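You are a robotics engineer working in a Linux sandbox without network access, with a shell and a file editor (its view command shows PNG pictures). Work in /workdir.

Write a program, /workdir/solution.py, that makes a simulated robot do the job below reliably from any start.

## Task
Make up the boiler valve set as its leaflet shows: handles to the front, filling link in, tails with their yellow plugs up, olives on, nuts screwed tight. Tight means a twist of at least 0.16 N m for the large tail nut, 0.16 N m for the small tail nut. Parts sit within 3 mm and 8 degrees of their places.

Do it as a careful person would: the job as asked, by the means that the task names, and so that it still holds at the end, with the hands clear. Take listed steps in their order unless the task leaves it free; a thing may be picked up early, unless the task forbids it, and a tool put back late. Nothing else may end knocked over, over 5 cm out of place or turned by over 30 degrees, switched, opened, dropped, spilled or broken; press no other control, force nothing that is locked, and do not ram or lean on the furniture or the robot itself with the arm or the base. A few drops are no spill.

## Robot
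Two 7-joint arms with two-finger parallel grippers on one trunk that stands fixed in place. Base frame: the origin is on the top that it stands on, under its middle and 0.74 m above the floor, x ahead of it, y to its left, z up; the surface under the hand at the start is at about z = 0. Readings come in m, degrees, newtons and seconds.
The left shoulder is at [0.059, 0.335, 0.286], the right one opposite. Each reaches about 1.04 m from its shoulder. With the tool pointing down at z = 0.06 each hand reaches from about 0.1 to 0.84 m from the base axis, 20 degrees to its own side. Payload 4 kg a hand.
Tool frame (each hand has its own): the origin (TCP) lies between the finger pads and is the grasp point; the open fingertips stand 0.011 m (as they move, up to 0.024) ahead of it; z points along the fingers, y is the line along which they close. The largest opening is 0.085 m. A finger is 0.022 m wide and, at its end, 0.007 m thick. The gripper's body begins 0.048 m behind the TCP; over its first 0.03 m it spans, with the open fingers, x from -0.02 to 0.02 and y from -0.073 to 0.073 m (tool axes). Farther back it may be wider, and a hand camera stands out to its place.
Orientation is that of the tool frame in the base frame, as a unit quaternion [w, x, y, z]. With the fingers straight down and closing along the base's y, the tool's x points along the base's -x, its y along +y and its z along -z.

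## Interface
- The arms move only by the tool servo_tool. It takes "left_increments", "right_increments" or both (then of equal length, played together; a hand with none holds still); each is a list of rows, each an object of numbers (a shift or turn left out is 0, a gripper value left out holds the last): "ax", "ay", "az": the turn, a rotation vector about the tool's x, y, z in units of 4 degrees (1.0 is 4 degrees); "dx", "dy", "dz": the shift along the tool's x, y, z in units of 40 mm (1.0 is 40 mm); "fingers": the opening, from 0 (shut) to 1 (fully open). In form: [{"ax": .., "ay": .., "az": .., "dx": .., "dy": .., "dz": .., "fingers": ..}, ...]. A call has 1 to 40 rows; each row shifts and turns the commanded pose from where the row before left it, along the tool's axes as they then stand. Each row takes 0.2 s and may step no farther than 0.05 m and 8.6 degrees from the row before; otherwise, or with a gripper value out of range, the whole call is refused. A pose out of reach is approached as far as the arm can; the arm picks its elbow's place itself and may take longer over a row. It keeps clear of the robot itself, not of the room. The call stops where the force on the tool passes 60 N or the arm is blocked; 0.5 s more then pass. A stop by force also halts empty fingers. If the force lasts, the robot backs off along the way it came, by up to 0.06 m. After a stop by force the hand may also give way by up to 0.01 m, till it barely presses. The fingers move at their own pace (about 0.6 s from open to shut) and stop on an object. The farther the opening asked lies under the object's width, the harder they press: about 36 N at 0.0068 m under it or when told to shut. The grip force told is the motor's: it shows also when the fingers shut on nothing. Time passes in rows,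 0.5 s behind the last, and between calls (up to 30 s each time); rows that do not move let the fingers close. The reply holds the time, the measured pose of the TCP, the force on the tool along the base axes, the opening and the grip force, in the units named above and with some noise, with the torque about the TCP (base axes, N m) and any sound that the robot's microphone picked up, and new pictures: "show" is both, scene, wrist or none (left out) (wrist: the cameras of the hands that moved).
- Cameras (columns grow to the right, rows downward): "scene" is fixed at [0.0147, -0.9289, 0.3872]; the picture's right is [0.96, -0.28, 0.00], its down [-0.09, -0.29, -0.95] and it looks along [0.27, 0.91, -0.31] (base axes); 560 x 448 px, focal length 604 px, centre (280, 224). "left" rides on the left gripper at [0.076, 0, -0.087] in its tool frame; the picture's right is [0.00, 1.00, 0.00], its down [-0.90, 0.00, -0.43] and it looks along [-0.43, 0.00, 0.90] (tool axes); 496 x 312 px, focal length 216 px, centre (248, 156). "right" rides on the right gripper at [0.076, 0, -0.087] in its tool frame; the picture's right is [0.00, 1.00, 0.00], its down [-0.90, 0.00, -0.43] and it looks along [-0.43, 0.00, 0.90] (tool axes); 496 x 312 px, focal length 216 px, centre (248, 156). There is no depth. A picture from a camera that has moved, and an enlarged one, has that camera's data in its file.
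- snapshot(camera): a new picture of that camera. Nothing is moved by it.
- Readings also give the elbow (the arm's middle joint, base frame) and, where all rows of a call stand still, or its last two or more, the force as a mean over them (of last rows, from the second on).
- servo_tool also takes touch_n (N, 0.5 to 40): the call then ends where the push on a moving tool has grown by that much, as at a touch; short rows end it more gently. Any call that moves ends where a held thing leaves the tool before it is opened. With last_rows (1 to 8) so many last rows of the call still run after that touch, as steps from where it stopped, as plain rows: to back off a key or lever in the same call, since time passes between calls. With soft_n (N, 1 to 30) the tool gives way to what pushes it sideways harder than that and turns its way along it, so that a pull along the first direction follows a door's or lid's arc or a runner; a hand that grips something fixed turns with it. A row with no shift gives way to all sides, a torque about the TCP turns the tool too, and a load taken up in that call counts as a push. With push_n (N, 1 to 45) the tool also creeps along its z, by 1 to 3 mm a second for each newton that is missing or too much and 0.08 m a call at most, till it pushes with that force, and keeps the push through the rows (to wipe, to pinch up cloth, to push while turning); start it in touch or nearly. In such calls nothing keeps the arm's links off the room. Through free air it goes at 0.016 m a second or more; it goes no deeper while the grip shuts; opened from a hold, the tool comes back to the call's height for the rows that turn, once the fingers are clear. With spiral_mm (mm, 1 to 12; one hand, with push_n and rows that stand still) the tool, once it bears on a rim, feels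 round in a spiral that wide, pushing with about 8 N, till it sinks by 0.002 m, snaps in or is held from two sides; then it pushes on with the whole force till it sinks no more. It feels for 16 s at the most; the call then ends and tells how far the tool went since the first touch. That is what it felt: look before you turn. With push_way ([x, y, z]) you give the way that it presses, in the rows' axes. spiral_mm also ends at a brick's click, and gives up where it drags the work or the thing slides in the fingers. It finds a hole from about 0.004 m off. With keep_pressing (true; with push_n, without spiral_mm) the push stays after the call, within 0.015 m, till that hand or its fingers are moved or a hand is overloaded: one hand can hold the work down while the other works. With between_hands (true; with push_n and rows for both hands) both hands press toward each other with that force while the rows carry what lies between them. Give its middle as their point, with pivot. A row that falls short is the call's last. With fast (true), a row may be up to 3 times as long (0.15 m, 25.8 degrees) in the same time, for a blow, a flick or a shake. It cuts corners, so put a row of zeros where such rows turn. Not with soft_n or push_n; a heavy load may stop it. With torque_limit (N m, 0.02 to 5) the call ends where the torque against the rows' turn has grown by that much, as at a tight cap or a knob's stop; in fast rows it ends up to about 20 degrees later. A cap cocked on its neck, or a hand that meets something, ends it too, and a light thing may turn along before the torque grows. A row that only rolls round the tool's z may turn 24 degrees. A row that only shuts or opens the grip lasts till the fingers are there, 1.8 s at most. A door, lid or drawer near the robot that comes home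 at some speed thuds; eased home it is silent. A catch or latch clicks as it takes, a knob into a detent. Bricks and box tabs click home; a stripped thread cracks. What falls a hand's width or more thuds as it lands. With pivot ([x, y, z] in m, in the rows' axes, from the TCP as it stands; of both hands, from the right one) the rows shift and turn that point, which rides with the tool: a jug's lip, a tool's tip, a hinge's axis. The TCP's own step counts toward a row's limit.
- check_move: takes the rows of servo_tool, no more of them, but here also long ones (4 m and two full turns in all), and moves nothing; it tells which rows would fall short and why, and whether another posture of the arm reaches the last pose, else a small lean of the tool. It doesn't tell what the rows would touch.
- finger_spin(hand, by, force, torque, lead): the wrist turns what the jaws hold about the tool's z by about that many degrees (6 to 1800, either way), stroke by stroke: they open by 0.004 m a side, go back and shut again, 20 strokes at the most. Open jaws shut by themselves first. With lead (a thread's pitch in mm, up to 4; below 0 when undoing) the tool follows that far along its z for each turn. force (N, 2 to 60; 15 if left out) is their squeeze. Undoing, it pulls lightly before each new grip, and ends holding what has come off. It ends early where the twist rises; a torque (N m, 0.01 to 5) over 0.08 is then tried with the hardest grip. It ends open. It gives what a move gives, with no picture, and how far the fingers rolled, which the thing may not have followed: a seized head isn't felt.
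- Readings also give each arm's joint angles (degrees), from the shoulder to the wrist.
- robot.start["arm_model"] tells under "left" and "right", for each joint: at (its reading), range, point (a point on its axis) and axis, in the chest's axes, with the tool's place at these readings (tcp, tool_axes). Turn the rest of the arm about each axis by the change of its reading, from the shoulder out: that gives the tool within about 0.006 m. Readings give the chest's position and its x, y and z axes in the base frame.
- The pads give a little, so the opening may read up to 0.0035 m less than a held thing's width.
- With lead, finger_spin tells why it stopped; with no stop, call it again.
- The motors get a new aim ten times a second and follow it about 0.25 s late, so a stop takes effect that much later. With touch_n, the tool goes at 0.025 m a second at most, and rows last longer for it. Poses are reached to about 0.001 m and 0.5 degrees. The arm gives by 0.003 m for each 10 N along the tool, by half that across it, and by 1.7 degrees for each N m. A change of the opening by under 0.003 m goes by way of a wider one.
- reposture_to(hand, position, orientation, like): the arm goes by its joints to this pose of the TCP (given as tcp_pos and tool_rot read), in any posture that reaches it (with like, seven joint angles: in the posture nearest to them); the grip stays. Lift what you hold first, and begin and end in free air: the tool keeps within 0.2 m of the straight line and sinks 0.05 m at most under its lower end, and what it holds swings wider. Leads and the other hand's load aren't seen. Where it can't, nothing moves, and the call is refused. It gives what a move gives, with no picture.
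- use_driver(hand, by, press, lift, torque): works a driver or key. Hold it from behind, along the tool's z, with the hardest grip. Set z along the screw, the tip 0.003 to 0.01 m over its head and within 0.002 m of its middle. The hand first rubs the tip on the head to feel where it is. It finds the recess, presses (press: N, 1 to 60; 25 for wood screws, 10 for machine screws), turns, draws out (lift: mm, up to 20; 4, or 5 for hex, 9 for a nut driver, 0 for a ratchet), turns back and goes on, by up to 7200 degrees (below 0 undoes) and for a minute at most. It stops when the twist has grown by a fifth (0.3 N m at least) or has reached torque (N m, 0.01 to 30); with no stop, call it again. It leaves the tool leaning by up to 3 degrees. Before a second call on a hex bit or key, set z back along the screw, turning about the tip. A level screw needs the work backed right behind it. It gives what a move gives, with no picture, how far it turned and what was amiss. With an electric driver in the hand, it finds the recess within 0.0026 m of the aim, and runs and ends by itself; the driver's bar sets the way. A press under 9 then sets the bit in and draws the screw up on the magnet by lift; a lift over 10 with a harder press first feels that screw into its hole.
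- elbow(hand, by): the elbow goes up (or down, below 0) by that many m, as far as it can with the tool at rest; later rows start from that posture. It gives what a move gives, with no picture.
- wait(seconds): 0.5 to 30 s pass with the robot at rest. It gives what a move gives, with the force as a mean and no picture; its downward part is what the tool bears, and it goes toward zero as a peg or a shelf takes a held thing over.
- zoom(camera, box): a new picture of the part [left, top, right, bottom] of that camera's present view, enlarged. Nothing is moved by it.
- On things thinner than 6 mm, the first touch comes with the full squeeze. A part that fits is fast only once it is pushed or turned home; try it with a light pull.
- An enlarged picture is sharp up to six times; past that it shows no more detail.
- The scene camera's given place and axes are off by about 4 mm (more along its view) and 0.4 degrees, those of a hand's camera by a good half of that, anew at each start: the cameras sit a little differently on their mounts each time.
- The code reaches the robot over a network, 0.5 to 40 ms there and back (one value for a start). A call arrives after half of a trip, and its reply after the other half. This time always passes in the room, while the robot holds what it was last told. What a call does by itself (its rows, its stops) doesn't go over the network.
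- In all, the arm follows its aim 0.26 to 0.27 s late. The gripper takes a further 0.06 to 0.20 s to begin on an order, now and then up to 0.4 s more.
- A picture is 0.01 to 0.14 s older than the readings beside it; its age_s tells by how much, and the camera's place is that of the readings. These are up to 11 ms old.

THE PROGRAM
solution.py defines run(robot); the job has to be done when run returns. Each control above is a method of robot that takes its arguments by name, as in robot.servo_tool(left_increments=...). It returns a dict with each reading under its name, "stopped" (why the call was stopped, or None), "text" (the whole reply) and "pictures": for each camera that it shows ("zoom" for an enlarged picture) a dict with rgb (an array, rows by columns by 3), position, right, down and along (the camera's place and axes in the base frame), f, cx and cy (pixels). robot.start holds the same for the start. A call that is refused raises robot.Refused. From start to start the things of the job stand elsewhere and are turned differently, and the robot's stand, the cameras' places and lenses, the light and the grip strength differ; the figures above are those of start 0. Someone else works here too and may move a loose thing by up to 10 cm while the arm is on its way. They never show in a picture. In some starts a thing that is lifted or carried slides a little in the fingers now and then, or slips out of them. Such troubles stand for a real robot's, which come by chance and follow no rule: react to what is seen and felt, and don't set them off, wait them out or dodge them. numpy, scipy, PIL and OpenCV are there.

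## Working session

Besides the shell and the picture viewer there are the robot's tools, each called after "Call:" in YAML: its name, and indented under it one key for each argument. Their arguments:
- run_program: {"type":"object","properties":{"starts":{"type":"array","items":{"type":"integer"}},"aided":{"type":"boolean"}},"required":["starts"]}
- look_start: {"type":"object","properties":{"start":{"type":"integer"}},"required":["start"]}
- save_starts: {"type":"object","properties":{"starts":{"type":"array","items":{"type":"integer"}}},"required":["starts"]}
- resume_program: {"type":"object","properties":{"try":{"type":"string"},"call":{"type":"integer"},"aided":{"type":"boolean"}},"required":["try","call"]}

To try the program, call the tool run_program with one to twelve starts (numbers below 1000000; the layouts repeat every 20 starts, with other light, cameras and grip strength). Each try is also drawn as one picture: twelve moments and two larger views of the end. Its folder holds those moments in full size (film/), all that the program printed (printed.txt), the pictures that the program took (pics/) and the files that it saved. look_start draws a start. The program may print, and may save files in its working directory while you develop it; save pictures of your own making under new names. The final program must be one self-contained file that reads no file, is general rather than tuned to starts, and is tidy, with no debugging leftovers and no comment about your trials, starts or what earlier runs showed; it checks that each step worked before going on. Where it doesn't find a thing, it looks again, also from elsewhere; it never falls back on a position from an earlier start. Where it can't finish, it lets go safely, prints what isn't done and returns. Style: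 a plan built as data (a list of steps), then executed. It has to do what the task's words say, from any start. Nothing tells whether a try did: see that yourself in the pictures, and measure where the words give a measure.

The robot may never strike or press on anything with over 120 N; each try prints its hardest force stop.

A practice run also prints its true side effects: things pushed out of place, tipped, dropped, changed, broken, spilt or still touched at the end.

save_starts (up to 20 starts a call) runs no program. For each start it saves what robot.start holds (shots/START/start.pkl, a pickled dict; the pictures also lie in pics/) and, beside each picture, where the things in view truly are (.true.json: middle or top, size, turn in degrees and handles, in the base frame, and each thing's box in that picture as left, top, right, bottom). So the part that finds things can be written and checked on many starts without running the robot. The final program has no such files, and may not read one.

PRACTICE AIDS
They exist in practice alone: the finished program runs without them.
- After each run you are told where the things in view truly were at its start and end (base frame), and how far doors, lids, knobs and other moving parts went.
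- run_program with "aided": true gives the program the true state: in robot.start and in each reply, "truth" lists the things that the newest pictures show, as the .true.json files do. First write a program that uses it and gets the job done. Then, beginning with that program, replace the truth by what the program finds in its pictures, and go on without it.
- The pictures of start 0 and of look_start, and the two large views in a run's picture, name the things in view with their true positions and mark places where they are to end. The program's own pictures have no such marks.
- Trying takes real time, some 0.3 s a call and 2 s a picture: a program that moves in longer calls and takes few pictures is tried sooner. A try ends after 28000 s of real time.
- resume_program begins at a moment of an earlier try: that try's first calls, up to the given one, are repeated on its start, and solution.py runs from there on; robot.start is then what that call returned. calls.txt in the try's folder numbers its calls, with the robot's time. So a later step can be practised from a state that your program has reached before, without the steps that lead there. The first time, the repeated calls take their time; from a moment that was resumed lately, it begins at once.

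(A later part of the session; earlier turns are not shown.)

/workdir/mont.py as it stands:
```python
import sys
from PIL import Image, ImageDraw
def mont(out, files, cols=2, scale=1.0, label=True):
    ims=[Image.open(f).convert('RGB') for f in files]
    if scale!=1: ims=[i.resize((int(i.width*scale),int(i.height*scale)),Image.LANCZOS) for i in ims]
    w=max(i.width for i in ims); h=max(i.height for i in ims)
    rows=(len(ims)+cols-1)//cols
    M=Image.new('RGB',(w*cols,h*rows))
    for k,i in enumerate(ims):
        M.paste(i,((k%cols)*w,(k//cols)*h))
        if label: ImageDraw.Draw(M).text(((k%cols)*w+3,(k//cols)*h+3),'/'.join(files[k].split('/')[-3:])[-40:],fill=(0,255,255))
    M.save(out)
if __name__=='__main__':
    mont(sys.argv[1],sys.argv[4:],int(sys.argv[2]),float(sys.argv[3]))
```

View /workdir/tmp/m.png

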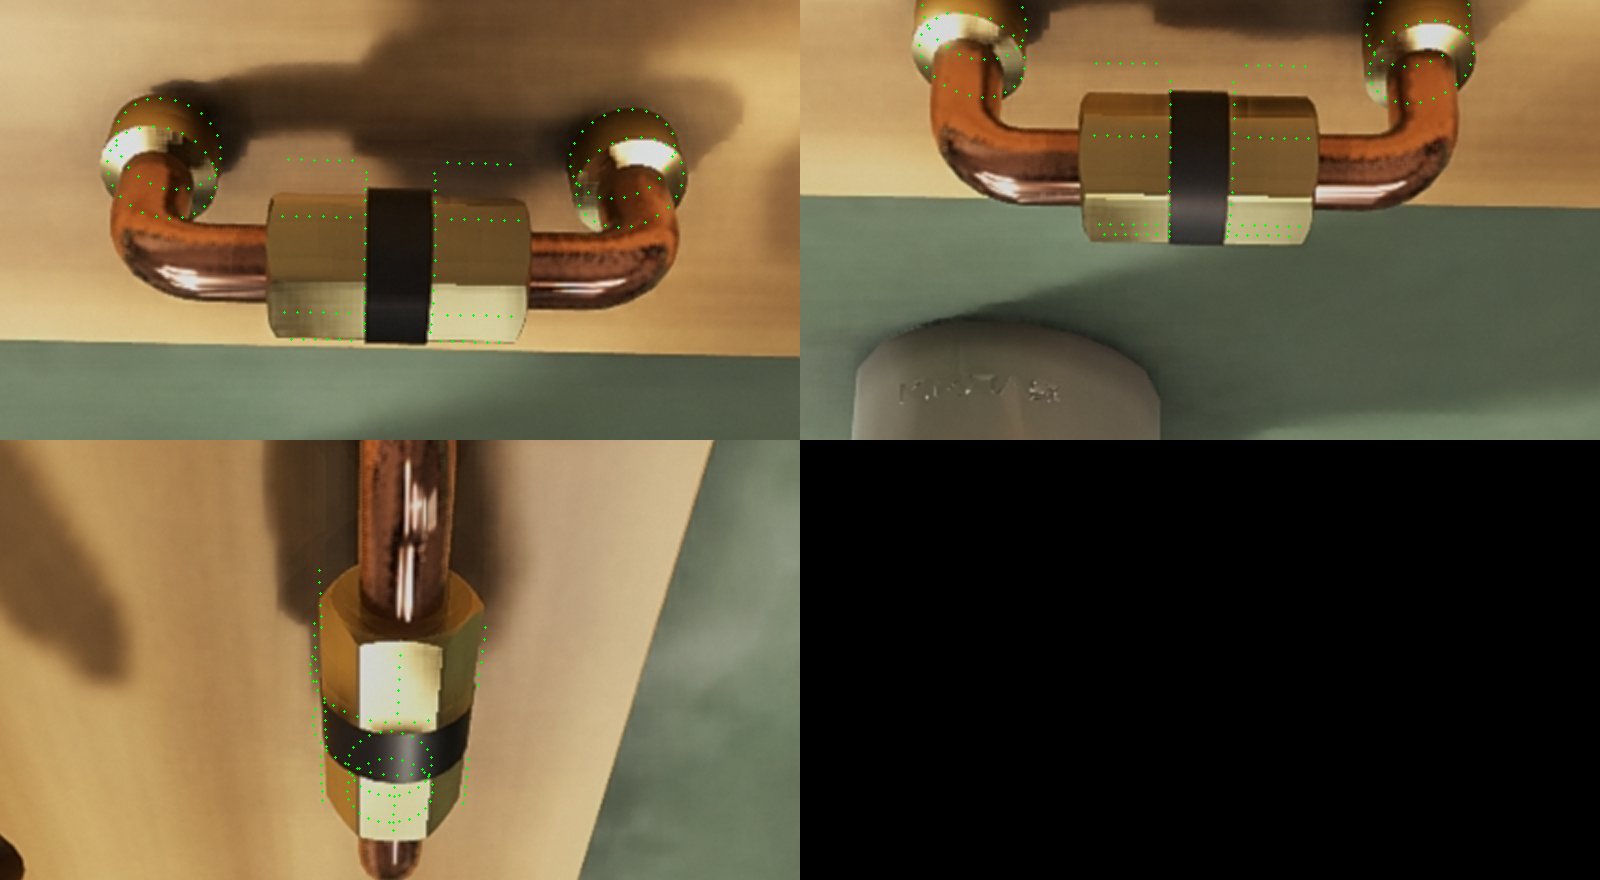

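```bash
cd /workdir && ls && ls runs && cat parts/10_core.py parts/20_view.py
```

```text
__pycache__
ba.py
ba2.py
ba3.py
build.py
cal0.pkl
dev.py
exp.py
main.py
mont.py
parts
pics
rec.py
runs
shots
solution.py
start0
t1.py
tmp
002_start0
003_start0
004_start0
005_start0
006_start0
007_start0
008_start0
009_start0
010_start0
011_start0
012_start0
"""Makes up the boiler valve set: valves, filling link, tails, olives and nuts, in the leaflet's order."""
from dataclasses import dataclass, field

import cv2
import numpy as np
from scipy.ndimage import gaussian_filter1d, map_coordinates, maximum_filter
from scipy.optimize import least_squares
from scipy.spatial.transform import Rotation

MM = 0.001
UP = np.array([0.0, 0.0, 1.0])


class Trouble(Exception):
    """A step did not come out as it should."""


# ---------------------------------------------------------------- geometry

def turn(axis, degrees):
    axis = np.asarray(axis, float)
    return Rotation.from_rotvec(axis / np.linalg.norm(axis) * np.radians(degrees)).as_matrix()


def down(yaw, pitch=0.0):
    """Tool axes with the fingers down and the camera towards `yaw` degrees, pitched about the closing axis."""
    return turn(UP, yaw) @ np.diag([1.0, -1.0, -1.0]) @ turn((0, 1, 0), pitch)


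def heading(degrees):
    return np.array([np.cos(np.radians(degrees)), np.sin(np.radians(degrees)), 0.0])


def bearing(vector):
    return float(np.degrees(np.arctan2(vector[1], vector[0])))


def wrap(degrees, period=360.0):
    return (degrees + period / 2) % period - period / 2


def at_height(point, z):
    return np.array([point[0], point[1], z])


def apart(a, b):
    """Distance seen from above."""
    return float(np.hypot(a[0] - b[0], a[1] - b[1]))


def rotvec(axes):
    return np.degrees(Rotation.from_matrix(axes).as_rotvec())


def from_rotvec(degrees):
    return Rotation.from_rotvec(np.radians(degrees)).as_matrix()


# ---------------------------------------------------------------- pictures

CAMERA_PLACE = np.array([0.0757, 0.0, -0.0873])
CAMERA_AXES = turn((0, 1, 0), -25.5) @ np.array([[0.0, -1.0, 0.0], [1.0, 0.0, 0.0], [0.0, 0.0, 1.0]])


class View:
    """A hand camera's picture with its pose; `mount` corrects the camera's seat (shift and turn)."""

    def __init__(self, picture, tcp, width, mount):
        told = np.stack([picture["right"], picture["down"], picture["along"]], axis=1)
        self.tool = Rotation.from_matrix(told).as_matrix() @ CAMERA_AXES.T
        self.tcp, self.width = np.array(tcp), width
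        self.rgb = np.asarray(picture["rgb"], np.float32)
        self.f, self.centre = picture["f"], np.array([picture["cx"], picture["cy"]])
        self.seat(mount)

    def seat(self, mount):
        self.eye = self.tcp + self.tool @ (CAMERA_PLACE + mount[:3])
        self.axes = self.tool @ from_rotvec(mount[3:]) @ CAMERA_AXES

    def project(self, points):
        local = (np.asarray(points) - self.eye) @ self.axes
        return self.centre + self.f * local[..., :2] / np.maximum(local[..., 2:], 1e-4)

    def rays(self, pixels):
        flat = (np.asarray(pixels, float) - self.centre) / self.f
        return np.concatenate([flat, np.ones(flat.shape[:-1] + (1,))], axis=-1) @ self.axes.T

    def on_level(self, pixels, z):
        rays = self.rays(pixels)
        return self.eye + rays * (z - self.eye[2]) / rays[..., 2:]

    def inside(self, pixels, margin=1.0):
        rows, columns = self.rgb.shape[:2]
        return np.all((pixels > margin) & (pixels < np.array([columns, rows]) - margin), axis=-1)

    def sample(self, points, image=None):
        """Colours at the given points in space."""
        pixels = (self.project(points) - 0.5).astype(np.float32)
        grid = pixels.reshape(-1, pixels.shape[-2], 2)
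        image = self.rgb if image is None else image
        values = cv2.remap(image, grid[..., 0], grid[..., 1], cv2.INTER_CUBIC, borderMode=cv2.BORDER_REPLICATE)
        return values.reshape(pixels.shape[:-1] + image.shape[2:])


class Plan:
    """A view redrawn as seen from straight above, true to scale at one height."""

    def __init__(self, view, middle, half, step):
        half = np.broadcast_to(half, 2)
        xs, ys = (np.arange(-h, h + step / 2, step) for h in half)
        self.step = step
        self.points = np.asarray(middle) + np.stack(np.meshgrid(xs, ys, [0.0], indexing="ij"), axis=-1)[:, :, 0]
        self.rgb = np.clip(view.sample(self.points), 0, 255)
        self.seen = view.inside(view.project(self.points))

    def rings(self, radius, blur=1.0):
        """For each place, how well a circle of this radius about it follows edges."""
        edges = edge_field(self.rgb, blur) * self.seen[..., None]
        reach = int(radius / self.step) + 4
        along, across = np.mgrid[-reach:reach + 1, -reach:reach + 1]
        weight = np.exp(-0.5 * ((np.hypot(along, across) - radius / self.step) / 0.7) ** 2)
        twice = 2 * np.arctan2(along, across)
        parts = (cv2.filter2D(edges[..., k], -1, (weight * wave(twice) / weight.sum()).astype(np.float32),
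                              borderType=cv2.BORDER_CONSTANT) for k, wave in enumerate((np.cos, np.sin)))
        return sum(parts)

    def peaks(self, score, least, spacing):
        """Local bests of a score map, best first, as (place, score)."""
        best = (score == maximum_filter(score, 2 * int(spacing / self.step) + 1)) & (score > least)
        return sorted(zip(self.points[best], score[best].tolist()), key=lambda found: -found[1])


def edge_field(rgb, blur):
    """Edge direction (as twice its angle), with a strength that levels off so that glints do not rule."""
    smooth = cv2.GaussianBlur(np.sqrt(np.maximum(rgb, 0) + 8), (0, 0), blur)
    du, dv = (cv2.Scharr(smooth, cv2.CV_32F, *order) * blur / 32 for order in ((1, 0), (0, 1)))
    strength = (du * du + dv * dv).sum(-1)
    twice = np.stack([(du * du - dv * dv).sum(-1), 2 * (du * dv).sum(-1)], axis=-1)
    return (twice / (np.sqrt(strength + 0.01) * (np.sqrt(strength) + 0.5))[..., None]).astype(np.float32)


class Outline:
    """Points on a part's edges with the edges' directions, in the part's own frame."""

    def __init__(self, points, ways):
        self.points, self.ways = np.asarray(points, float), np.asarray(ways, float)

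    def __add__(self, other):
        return Outline(np.r_[self.points, other.points], np.r_[self.ways, other.ways])

    def only(self, keep):
        return Outline(self.points[keep], self.ways[keep])


def circle(radius, z=0.0, middle=(0.0, 0.0), count=60):
    angles = np.linspace(0, 2 * np.pi, count, endpoint=False)
    cos, sin = np.cos(angles), np.sin(angles)
    return Outline(np.c_[middle[0] + radius * cos, middle[1] + radius * sin, z + 0 * cos], np.c_[-sin, cos, 0 * cos])


def stroke(start, end, count=12):
    start, end = np.asarray(start, float), np.asarray(end, float)
    way = (end - start) / np.linalg.norm(end - start)
    return Outline(np.linspace(start, end, count), np.tile(way, (count, 1)))


def agreement(view, edges, points, ways):
    """How well the picture's edges run along the given ones, point by point."""
    pixels = view.project(points)
    way = view.project(points + ways * 0.2 * MM) - pixels
    twice = 2 * np.arctan2(way[..., 0], -way[..., 1])
    grid = (pixels - 0.5).astype(np.float32).reshape(-1, pixels.shape[-2], 2)
    found = cv2.remap(edges, grid[..., 0], grid[..., 1], cv2.INTER_LINEAR).reshape(pixels.shape)
    return found[..., 0] * np.cos(twice) + found[..., 1] * np.sin(twice)


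def match(view, outline, pose_of, spans, finest=0.03):
    """Fits an outline to a view, from coarse to fine.

    pose_of turns rows of parameters, scaled so that 1 moves the outline by about a millimetre, into
    places and axes. The search covers +-spans. Gives the best parameters and their score (0 to 1).
    """
    spans = np.asarray(spans, float)
    best = np.zeros((1, len(spans)))
    pixel = np.linalg.norm(pose_of(best)[0][0] - view.eye) / view.f / MM
    step = max(0.3, (np.prod(2 * spans) / 6000) ** (1 / len(spans)))
    offsets = [np.arange(-np.ceil(span / step), np.ceil(span / step) + 1) for span in spans]
    blur = None
    while True:
        if blur != (blur := max(1.0, 0.6 * step / pixel)):
            edges = edge_field(view.rgb, blur)
        grid = np.stack(np.meshgrid(*offsets), axis=-1).reshape(-1, len(spans))
        trials = (best[:, None] + grid * step).reshape(-1, len(spans))
        places, axes = pose_of(trials)
        axes = np.swapaxes(axes, -1, -2)
        scores = agreement(view, edges, places[:, None] + outline.points @ axes, outline.ways @ axes
                           + np.zeros((len(trials), 1, 3))).mean(-1)
        order = np.argsort(-scores)
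        if step < finest:
            return trials[order[0]], float(scores[order[0]])
        best = trials[order[:1]]
        for trial in trials[order[:300]]:
            if len(best) < (5 if step > 0.2 else 1) and np.abs(best - trial).max(1).min() > 2.5 * step:
                best = np.r_[best, [trial]]
        step, offsets = step / 2, [np.arange(-2, 3)] * len(spans)


def match_level(view, outline, place, reach, yaw=0.0):
    """Where an upright part of known height and turn stands, and how sure that is."""
    def pose_of(rows):
        return place + np.c_[rows, np.zeros(len(rows))] * MM, turn(UP, yaw)

    shift, score = match(view, outline, pose_of, [reach / MM] * 2)
    return place + np.r_[shift, 0] * MM, score
```

```bash
cd /workdir && cat parts/30_arm.py parts/40_jig.py && cat rec.py exp.py solution.py build.py
```

```text
# ---------------------------------------------------------------- arms

FULL_OPENING = 0.085
WRIST_BACK = 0.31


def fingertip(width):
    """How far the fingertips stand ahead of the TCP at this opening."""
    return 0.024 - 0.0569 + np.sqrt(0.0572 ** 2 - (width / 2 - 0.0058) ** 2)


class Arm:
    def __init__(self, robot, side, shared):
        self.robot, self.side, self.shared = robot, side, shared
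        self.mount = np.zeros(6)
        model = robot.start["arm_model"][side]
        self.shoulder = np.array(model["point"][1]) + np.array(robot.start["chest position"])
        self.aim = self.pose()

    def reading(self, name):
        return self.shared["reply"][f"{self.side}_{name}"]

    def pose(self):
        w, x, y, z = self.reading("tool_rot")
        return np.array(self.reading("tcp_pos")), Rotation.from_quat([x, y, z, w]).as_matrix()

    @property
    def tcp(self):
        return self.pose()[0]

    @property
    def axes(self):
        return self.pose()[1]

    @property
    def width(self):
        return self.reading("width")

    def call(self, name, **arguments):
        self.shared["reply"] = getattr(self.robot, name)(**arguments)
        return self.shared["reply"]

    def play(self, poses, width=None, rest=0, **options):
        """Runs through the poses, one row each; tells why the arm was stopped, if it was."""
        poses = list(poses)
        poses += [poses[-1] if poses else self.aim] * rest
        for first in range(0, len(poses), 40):
            rows, (place, axes) = [], self.aim
            for next_place, next_axes in poses[first:first + 40]:
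                values = np.r_[axes.T @ (next_place - place) / 0.04, rotvec(axes.T @ next_axes) / 4]
                rows.append(dict(zip(("dx", "dy", "dz", "ax", "ay", "az"), map(float, values))))
                if width is not None:
                    rows[-1]["fingers"] = float(np.clip(width / FULL_OPENING, 0, 1))
                place, axes = next_place, next_axes
            reply = self.call("servo_tool", **{f"{self.side}_increments": rows}, **options)
            self.aim = (place, axes)
            if reply["stopped"] or np.linalg.norm(self.tcp - place) > 6 * MM:
                self.aim = self.pose()
                return reply["stopped"] or "fell short"
        return None

    def line(self, place, axes=None, step=0.04, swing=8.0, start=None):
        """Poses along a straight line from the present aim."""
        start_place, start_axes = start or self.aim
        whole = rotvec(start_axes.T @ (start_axes if axes is None else axes))
        count = max(1, int(np.ceil(max(np.linalg.norm(place - start_place) / step, np.linalg.norm(whole) / swing))))
        return [(start_place + (place - start_place) * k / count, start_axes @ from_rotvec(whole * k / count))
                for k in range(1, count + 1)]

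    def move(self, place, axes=None, width=None, step=0.04, rest=0, **options):
        return self.play(self.line(np.asarray(place, float), axes, step), width, rest, **options)

    def fingers(self, width):
        self.play([self.aim], width)
        return self.width

    def picture(self):
        self.play([], rest=1, show="wrist")
        return View(self.shared["reply"]["pictures"][self.side], self.tcp, self.width, self.mount)

    def close_up(self, point, radius):
        """An enlarged picture of a ball of this radius about the point."""
        self.play([], rest=1)
        lens = self.robot.start["pictures"][self.side]
        rows, columns = lens["rgb"].shape[:2]
        place, axes = self.pose()
        local = (axes.T @ (point - place) - CAMERA_PLACE - self.mount[:3]) @ CAMERA_AXES
        pixel = np.array([lens["cx"], lens["cy"]]) + lens["f"] * local[:2] / local[2]
        high = np.clip(lens["f"] * radius * np.linalg.norm(local) / local[2] ** 2, rows / 12, rows / 2)
        half = np.array([high * columns / rows, high])
        pixel = np.clip(pixel, half, np.array([columns, rows]) - half)
        box = [int(round(v)) for v in np.r_[pixel - half, pixel + half]]
        reply = self.robot.zoom(camera=self.side, box=box)
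        return View(reply["pictures"]["zoom"], place, self.width, self.mount)

    def settle(self, place, axes, within=0.3 * MM, tries=6):
        """Goes to the pose and trims the aim until the hand really stands there, as seen from above."""
        self.move(place, axes, rest=1)
        for _ in range(tries):
            tcp, held = self.pose()
            lean = rotvec(axes @ held.T)
            if apart(place, tcp) < within and np.linalg.norm(lean) < 0.35:
                break
            self.play([(self.aim[0] + 0.6 * (place - tcp), from_rotvec(0.6 * lean) @ self.aim[1])])


# ---------------------------------------------------------------- the jig

JIG_TOP = 0.050
HOLE_PITCH = 0.066
HOLE_RADII = (0.0146, 0.0126, 0.0126, 0.0146)


@dataclass
class Jig:
    """`yaw` points from the jig's front to its back; its holes count from the left."""
    middle: np.ndarray
    yaw: float

    def hole(self, number):
        return self.middle + heading(self.yaw + 90) * (1.5 - number) * HOLE_PITCH


def spot_jig(view):
    """The jig by its row of four round holes, or None."""
    plan = Plan(view, at_height(view.eye, JIG_TOP), (0.25, 0.3), 1.25 * MM)
    maps = {radius: np.minimum(plan.rings(radius), 0.5) for radius in set(HOLE_RADII)}
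    best, found = 0.0, None
    for yaw in np.arange(-45, 45, 0.5):
        total = 0
        for number, radius in enumerate(HOLE_RADII):
            dx, dy = Jig(np.zeros(3), yaw).hole(number)[:2] / plan.step
            total = total + cv2.warpAffine(maps[radius], np.array([[1, 0, -dy], [0, 1, -dx]]), maps[radius].shape[::-1])
        if total.max() > best:
            best, found = total.max(), Jig(plan.points.reshape(-1, 3)[total.argmax()], yaw)
    return found if best > 1.1 else None


def hole_middle(view, place, radius):
    """The pixel at the middle of one of the jig's holes, from its dark-to-light rim; None if it is hidden."""
    spokes = circle(1.0, count=72).points
    grey = np.sqrt(view.rgb.mean(-1) + 8)
    fit = np.r_[place[:2], radius]
    for span in (6 * MM, 3 * MM, 2 * MM):
        steps = np.linspace(-span, span, 81)
        points = at_height(fit, JIG_TOP) + spokes[:, None] * (fit[2] + steps)[:, None]
        rise = gaussian_filter1d(view.sample(points, grey), 0.25 * MM / (steps[1] - steps[0]), axis=1, order=1)
        usable = view.inside(view.project(points)).all(1) & (rise.max(1) > 0.3 * np.median(rise.max(1)))
        if usable.sum() < 60:
            return None
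        rim = points[np.arange(len(points)), rise.argmax(1)][usable, :2]
        result = least_squares(lambda v: (np.linalg.norm(rim - v[:2], axis=1) - v[2]) / MM, fit,
                               loss="cauchy", f_scale=0.2, x_scale=MM)
        fit = result.x
    if np.mean(np.abs(result.fun) < 0.45) < 0.8 or abs(fit[2] - radius) > 1.2 * MM:
        return None
    return view.project(at_height(fit, JIG_TOP))


def calibrate(views, jig):
    """Finds the camera's seat on the hand and the jig's place together, from views of the jig from all sides."""
    def jig_of(values):
        return Jig(np.r_[values[6:8], JIG_TOP], values[8])

    def misfit(values):
        for view in views:
            view.seat(values[:6])
        errors = [(view.project(jig_of(values).hole(number)) - pixel) / 0.15 for view, number, pixel in sightings]
        return np.r_[np.ravel(errors), values[:3] / (3 * MM), values[3:6] / 0.5]

    values = np.r_[np.zeros(6), jig.middle[:2], jig.yaw]
    for _ in range(2):
        sightings = [(view, number, hole_middle(view, jig_of(values).hole(number), radius))
                     for view in views for number, radius in enumerate(HOLE_RADII)]
        sightings = [sighting for sighting in sightings if sighting[2] is not None]
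        if len(sightings) < 2 * len(views):
            raise Trouble("the jig's holes cannot be made out")
        result = least_squares(misfit, values, loss="soft_l1", x_scale=[MM] * 3 + [0.3] * 3 + [MM, MM, 0.3])
        values = result.x
        misfit(values)
    return values[:6], jig_of(values), (len(sightings), np.sqrt(np.mean(result.fun[:-6] ** 2)) * 0.15)
"""dev: recording proxy + helpers"""
import pickle, os, numpy as np, main
from PIL import Image
VERB=[1]
def fill(start):
    import re
    n=int(re.search(r'start(\d+)',os.getcwd()).group(1))%20
    base=pickle.load(open(f'/workdir/shots/{n}/start.pkl','rb')); d=dict(start)
    d['pictures']={**base['pictures'],**(start.get('pictures') or {})}; d.setdefault('arm_model',base['arm_model']); return d
class Rec:
    def __init__(s,robot):
        s._r=robot; s.start=fill(robot.start); s.Refused=robot.Refused; s.n=0; s.truth=robot.start.get('truth'); s.log=open('log.txt','w')
    def __getattr__(s,name):
        def f(**kw):
            r=getattr(s._r,name)(**kw); s.n+=1
            if r.get('truth'): s.truth=r['truth']
            h=kw.get('hand') or ('left' if 'left_increments' in kw else 'right' if 'right_increments' in kw else None)
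            o={k:v for k,v in kw.items() if 'increments' not in k}
            if h and 'time_s' in r:
                rows=kw.get(h+'_increments',[])
                s.log.write(f"#{s.n} {r['time_s']} {name[:6]} {h[0]} n{len(rows)} {o if o else ''} p{np.round(np.array(r[h+'_tcp_pos'])*1000,1).tolist()} q{r[h+'_tool_rot']} F{r[h+'_force']} T{r[h+'_ft_torque']} w{r[h+'_width']*1000:.1f} g{r[h+'_gripper_force']} J{[round(a) for a in r[h+'_joint angles']]} {r['stopped'] or ''} {({k:v for k,v in r.items() if not k.startswith(('left','right','chest','stopped in')) and k not in ('stopped','text','time_s','pictures','truth','taken')} or '')}\n")
            else: s.log.write(f"#{s.n} {name} {o}\n")
            s.log.flush(); s.last=r
            return r
        return f
def keep(view,name):
    os.makedirs('v',exist_ok=True)
    d=dict(view.__dict__); d['rgb']=view.rgb.astype(np.uint8); pickle.dump(d,open(f'v/{name}.pkl','wb')); Image.fromarray(d['rgb']).save(f'v/{name}.png'); return view
def load(path):
    v=main.View.__new__(main.View); v.__dict__.update(pickle.load(open(path,'rb'))); v.rgb=v.rgb.astype(np.float32); return v
def show(ims,path,cols=4,scale=1,labels=None):
    import cv2
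    ims=[np.clip(i,0,255).astype(np.uint8) for i in ims]; ims=[np.dstack([i]*3) if i.ndim==2 else i for i in ims]
    if scale!=1: ims=[cv2.resize(i,None,fx=scale,fy=scale,interpolation=cv2.INTER_AREA if scale<1 else cv2.INTER_CUBIC) for i in ims]
    h=max(i.shape[0] for i in ims); w=max(i.shape[1] for i in ims); M=np.zeros((h*((len(ims)+cols-1)//cols),w*cols,3),np.uint8)
    for k,i in enumerate(ims):
        M[k//cols*h:k//cols*h+i.shape[0],k%cols*w:k%cols*w+i.shape[1]]=i
        if labels: cv2.putText(M,str(labels[k]),(k%cols*w+2,k//cols*h+11),0,0.4,(0,255,255),1)
    Image.fromarray(M).save(path)
import sys; sys.path.insert(0,'/workdir')
from main import *
from rec import *
import json
np.set_printoptions(precision=2,suppress=True,linewidth=170)
def swing(a,p,y0,y1,pitch=0):
    n=max(1,int(np.ceil(abs(y1-y0)/90))); p0=a.aim[0]; poses=[]; s=a.aim
    for i in range(1,n+1):
        poses+=a.line(p0+(p-p0)*i/n,down(y0+(y1-y0)*i/n,pitch*i/n),start=s); s=poses[-1]
    a.play(poses,rest=1)
def setup(robot):
    robot=Rec(robot); sh={'reply':robot.start}; L=Arm(robot,'left',sh); R=Arm(robot,'right',sh)
    m,jig=pickle.load(open('/workdir/cal0.pkl','rb')); L.mount=m['l']; R.mount=m['r']
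    return robot,L,R,jig
def rings(*rs,z=0,middle=(0,0)):
    o=circle(rs[0]*MM,z,middle)
    for r in rs[1:]: o=o+circle(r*MM,z,middle)
    return o
def over(a,p,R,z=0.2,**k):
    a.move(at_height(a.aim[0],max(z,a.aim[0][2]))); a.move(at_height(p,z),R,**k)
def say(a,tag,ref=None):
    p,R=a.pose(); print(tag,(p-(0 if ref is None else ref))*1000,'F',a.reading('force'),'T',a.reading('ft_torque'),'w',a.width*1000,a.shared['reply']['stopped'] or '')
def side(robot,P,half,name):
    p=robot.start['pictures'].get('scene') or pickle.load(open('/workdir/shots/0/start.pkl','rb'))['pictures']['scene']
    d=P-p['position']; u=p['cx']+p['f']*(d@p['right'])/(d@p['along']); v=p['cy']+p['f']*(d@p['down'])/(d@p['along'])
    r=robot.zoom(camera='scene',box=[int(u-half),int(v-half*0.8),int(u+half),int(v+half*0.8)]); Image.fromarray(r['pictures']['zoom']['rgb']).save(name+'.png')
def draw(v,o,place,axes=np.eye(3),scale=2,im=None,col=(0,255,0)):
    im=cv2.resize(np.clip(v.rgb,0,255).astype(np.uint8),None,fx=scale,fy=scale,interpolation=cv2.INTER_CUBIC) if im is None else im
    for u in v.project(place+o.points@axes.T)*scale: cv2.circle(im,(int(u[0]),int(u[1])),1,col,-1)
    return im
def profile(v,c,lo=0.003,hi=0.019):
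    E=edge_field(v.rgb,1.0); rs=np.arange(lo,hi,0.00005); s=np.array([agreement(v,E,c+circle(r).points,circle(r).ways).mean() for r in rs])
    return ' '.join('%.2f:%.2f'%(rs[i]*1000,s[i]) for i in range(1,len(s)-1) if s[i]>s[i-1] and s[i]>=s[i+1] and s[i]>0.3)
import sys; sys.path.insert(0,'/workdir')
from exp import *
def run(robot):
    robot,L,R,jig=setup(robot)
    def tr(tag):
        keep(L.close_up(L.tcp-UP*0.02,0.05),tag); say(L,tag)
        print([(t['centre'],t['yaw'],t['tilt'],t['foot_top_z']) for t in robot.truth if 'large blue' in t['name']])
    tr('a')
    L.move(L.aim[0]+UP*0.025,step=0.01); tr('b')
    L.move(at_height(L.aim[0],0.215)); tr('c')
    L.move([0.285,-0.119,0.215]); tr('d')
    L.move([0.285,-0.119,0.17]); tr('e')
import glob
src=''.join(open(f).read() for f in sorted(glob.glob('/workdir/parts/*.py')))
open('/workdir/main.py','w').write(src)
```

View /workdir/start0/pics/000_scene.png

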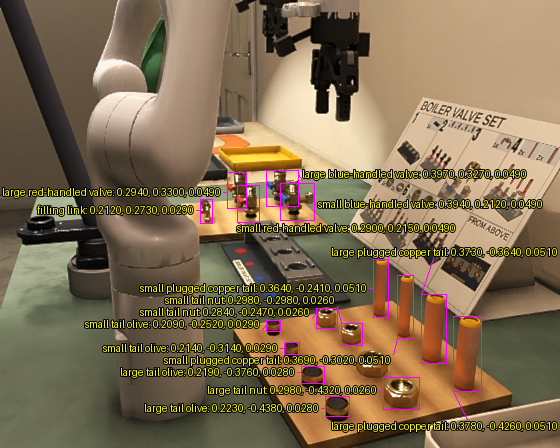

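```bash
cd /workdir && tail -8 runs/011_start0/calls.txt | cut -c1-200; ls runs/011_start0 runs/011_start0/v runs/012_start0 runs/012_start0/v; cat shots/0/pics/*right*.true.json | head -c 3500; ls shots/0 shots/0/pics; ls tmp
```

```text
187 196.7 s servo_tool
188 196.8 s zoom
189 197.9 s servo_tool
190 197.9 s zoom
191 199.8 s servo_tool
192 199.8 s zoom
193 203.2 s servo_tool
194 203.2 s zoom
runs/011_start0:
calls.txt
film
film.png
g17.png
g24.png
g32.png
g42.png
gs.png
log.txt
pics
printed.txt
solution.py
v

runs/011_start0/v:
link0.pkl
link0.png
link1.pkl
link1.png
link2.pkl
link2.png
pick3.pkl
pick3.png
ports0.pkl
ports0.png
ports1.pkl
ports1.png
ports2.pkl
ports2.png

runs/012_start0:
calls.txt
film
film.png
log.txt
pics
printed.txt
solution.py
v

runs/012_start0/v:
a.pkl
a.png
b.pkl
b.png
c.pkl
c.png
d.pkl
d.png
e.pkl
e.png
{"time_s": 0.0, "things": [{"name": "large red-handled valve", "centre": [0.294, 0.33, 0.049], "size": [0.041, 0.044, 0.087], "yaw": -92.0, "tilt": 0, "foot_top_z": [0.005, 0.092], "box": [479, 43, 496, 67]}, {"name": "large plugged copper tail", "centre": [0.378, -0.426, 0.051], "size": [0.022, 0.022, 0.092], "yaw": -86.0, "tilt": 0, "foot_top_z": [0.005, 0.097]}, {"name": "large tail olive", "centre": [0.223, -0.438, 0.028], "size": [0.025, 0.025, 0.007], "yaw": -86.0, "tilt": 0, "foot_top_z": [0.025, 0.032]}, {"name": "small red-handled valve", "centre": [0.29, 0.215, 0.049], "size": [0.038, 0.04, 0.087], "yaw": -92.0, "tilt": 0, "foot_top_z": [0.005, 0.092], "box": [401, 23, 463, 62]}, {"name": "small plugged copper tail", "centre": [0.364, -0.241, 0.051], "size": [0.015, 0.015, 0.092], "yaw": -86.0, "tilt": 0, "foot_top_z": [0.005, 0.097], "box": [52, 92, 104, 115]}, {"name": "small tail olive", "centre": [0.209, -0.252, 0.029], "size":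 [0.018, 0.018, 0.007], "yaw": -86.0, "tilt": 0, "foot_top_z": [0.025, 0.032]}, {"name": "small blue-handled valve", "centre": [0.394, 0.212, 0.049], "size": [0.038, 0.067, 0.087], "yaw": -92.0, "tilt": 0, "foot_top_z": [0.005, 0.092], "box": [381, 101, 430, 150]}, {"name": "small plugged copper tail", "centre": [0.369, -0.302, 0.051], "size": [0.015, 0.015, 0.092], "yaw": -86.0, "tilt": 0, "foot_top_z": [0.005, 0.097], "box": [3, 95, 65, 118]}, {"name": "small tail olive", "centre": [0.214, -0.314, 0.029], "size": [0.018, 0.018, 0.007], "yaw": -86.0, "tilt": 0, "foot_top_z": [0.025, 0.032]}, {"name": "large blue-handled valve", "centre": [0.397, 0.327, 0.049], "size": [0.041, 0.069, 0.087], "yaw": -92.0, "tilt": 0, "foot_top_z": [0.005, 0.092], "box": [451, 103, 496, 153]}, {"name": "large plugged copper tail", "centre": [0.373, -0.364, 0.051], "size": [0.022, 0.022, 0.092], "yaw": -86.0, "tilt": 0, "foot_top_z": [0.005, 0.097], "box": [0, 95, 28, 116]}, {"name": "large tail olive", "centre": [0.219, -0.376, 0.028], "size": [0.025, 0.025, 0.007], "yaw": -86.0, "tilt": 0, "foot_top_z": [0.025, 0.032]}, {"name": "filling link", "centre": [0.212, 0.273, 0.029], "size": [0.081, 0.02, 0.046], "yaw": -92.0, "tilt": 0, "foot_top_z": [0.006, 0.052]}, {"name": "large tail nut", "centre": [0.298, -0.432, 0.026], "size": [0.037, 0.032, 0.018], "yaw": -86.0, "tilt": 0, "foot_top_z": [0.017, 0.036]}, {"name": "small tail nut", "centre": [0.284, -0.247, 0.026], "size": [0.027, 0.024, 0.018], "yaw": -86.0, "tilt": 0, "foot_top_z": [0.017, 0.036], "box": [59, 27, 86, 48]}, {"name": "small tail nut", "centre": [0.298, -0.298, 0.026], "size": [0.027, 0.024, 0.018], "yaw": 77.0, "tilt": 0, "foot_top_z": [0.017, 0.036], "box": [24, 38, 54, 60]}]}shots/0:
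pics
start.pkl

shots/0/pics:
000_left.json
000_left.png
000_left.true.json
000_right.json
000_right.png
000_right.true.json
000_scene.json
000_scene.png
000_scene.true.json
m.png
m2.png
```

```bash
cd /workdir && python3 mont.py tmp/m.png 2 1 runs/011_start0/v/link0.png runs/011_start0/v/link1.png runs/011_start0/v/link2.png runs/011_start0/v/ports0.png runs/011_start0/v/ports1.png runs/011_start0/v/ports2.png && cat runs/011_start0/solution.py && cat runs/011_start0/printed.txt | tail -20
```

```text
import sys; sys.path.insert(0,'/workdir')
from exp import *
def run(robot):
    robot,L,R,jig=setup(robot)
    V=[((0.3894,0.3273),1,3)]
    for xy,large,n in V:
        c=np.r_[xy,0.092]; o=rings(12,12.95) if large else rings(8.5,9.5); G=down(-2.7)
        over(L,c,G,0.16,width=0.05); L.move(c+UP*0.035,rest=1)
        c,s=match_level(keep(L.close_up(c,0.04),f'pick{n}'),o,c,0.004); print('valve',n,c*1000,s)
        g=c-UP*0.004
        L.settle(g,G); say(L,'at',g); L.fingers(0); say(L,'shut',g)
        p,A=L.pose(); rel=A.T@(c-p)
        L.move(L.aim[0]+UP*0.025,step=0.01); say(L,'up',g+UP*0.025)
        G2=down(jig.yaw); rel[1]=0
        seat=jig.hole(n)+UP*0.0533-G2@rel
        over(L,seat,G2,0.215); L.settle(seat+UP*0.038,G2); say(L,'hover',seat)
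        st=L.move(at_height(L.aim[0],seat[2]-0.005),step=0.003,touch_n=8); say(L,'down',seat)
        L.fingers(0.045); L.move(at_height(L.aim[0],0.14),rest=1)
    # ports from above and from the hover
    P=(jig.hole(2)+jig.hole(3))/2+[0.034,0,0.033]
    for k,(yaw,off) in enumerate(((0,-0.06),(0,0),(-90,0))):
        L.move(at_height(P+heading(yaw)*off,0.145),down(yaw),rest=1); keep(L.close_up(P,0.045),f'ports{k}')
    c=np.array([0.212,0.273,0.04])
    over(L,np.array([0.3,0.2,0]),down(-90),0.2)
    for k,(yaw,pitch,off) in enumerate(((-90,-28,[0,0.03,0.06]),(0,-25,[-0.02,0,0.06]),(0,-50,[0.0,0,0.1]))):
        L.move(c+off,down(yaw,pitch),rest=1); keep(L.close_up(c,0.04),f'link{k}'); say(L,'link',c+off)
    over(L,np.array([0.35,0.3,0]),down(0),0.25)
    P=np.array([0.33,-0.4,0.25]); R.move(P,down(-16+90),rest=1)
    for w in (42,32,24,17):
        R.fingers(w*MM); side(robot,P+UP*0.035,90,f'g{w}'); print(R.pose())
    R.move(P,down(-16),rest=1); side(robot,P+UP*0.035,90,f'gs')
at [ 0.31 -0.1   0.3 ] F [0.1, -0.4, -0.2] T [-0.04, 0.01, -0.01] w 50.3 
shut [ 0.41 -0.1   0.3 ] F [-0.4, 0.6, -1.0] T [-0.03, -0.01, 0.0] w 26.0 
up [-0.09 -0.4  -0.5 ] F [-0.3, 0.8, -2.1] T [0.03, -0.02, -0.02] w 25.7 
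hover [ 0.26 -0.35 38.3 ] F [0.4, 0.0, -3.2] T [0.01, 0.01, 0.03] w 25.7 
down [-0.14 -0.05 23.  ] F [0.6, -0.4, -2.0] T [-0.01, 0.04, -0.01] w 25.7 stopped in row 8 (left hand): the force on the tool changed by as much as was asked; the commanded pose now lies on the row's line, as far along as the tool got
link [ 0.6  0.3 -3.1] F [0.2, -0.4, 0.0] T [0.01, 0.0, 0.0] w 45.6 
link [ 0.9  0.1 -2.5] F [0.6, -0.4, -0.6] T [-0.01, -0.01, -0.03] w 45.6 
link [ 0.3  1.  -2.7] F [0.0, 0.2, 0.0] T [0.01, 0.02, 0.01] w 45.6 
(array([ 0.33, -0.4 ,  0.25]), array([[ 0.28,  0.96,  0.  ],
       [ 0.96, -0.28, -0.  ],
       [ 0.  ,  0.  , -1.  ]]))
(array([ 0.33, -0.4 ,  0.25]), array([[ 0.28,  0.96,  0.  ],
       [ 0.96, -0.28, -0.  ],
       [ 0.  ,  0.  , -1.  ]]))
(array([ 0.33, -0.4 ,  0.25]), array([[ 0.28,  0.96,  0.  ],
       [ 0.96, -0.28, -0.  ],
       [ 0.  ,  0.  , -1.  ]]))
(array([ 0.33, -0.4 ,  0.25]), array([[ 0.28,  0.96,  0.  ],
       [ 0.96, -0.28, -0.  ],
       [ 0.  ,  0.  , -1.  ]]))
```

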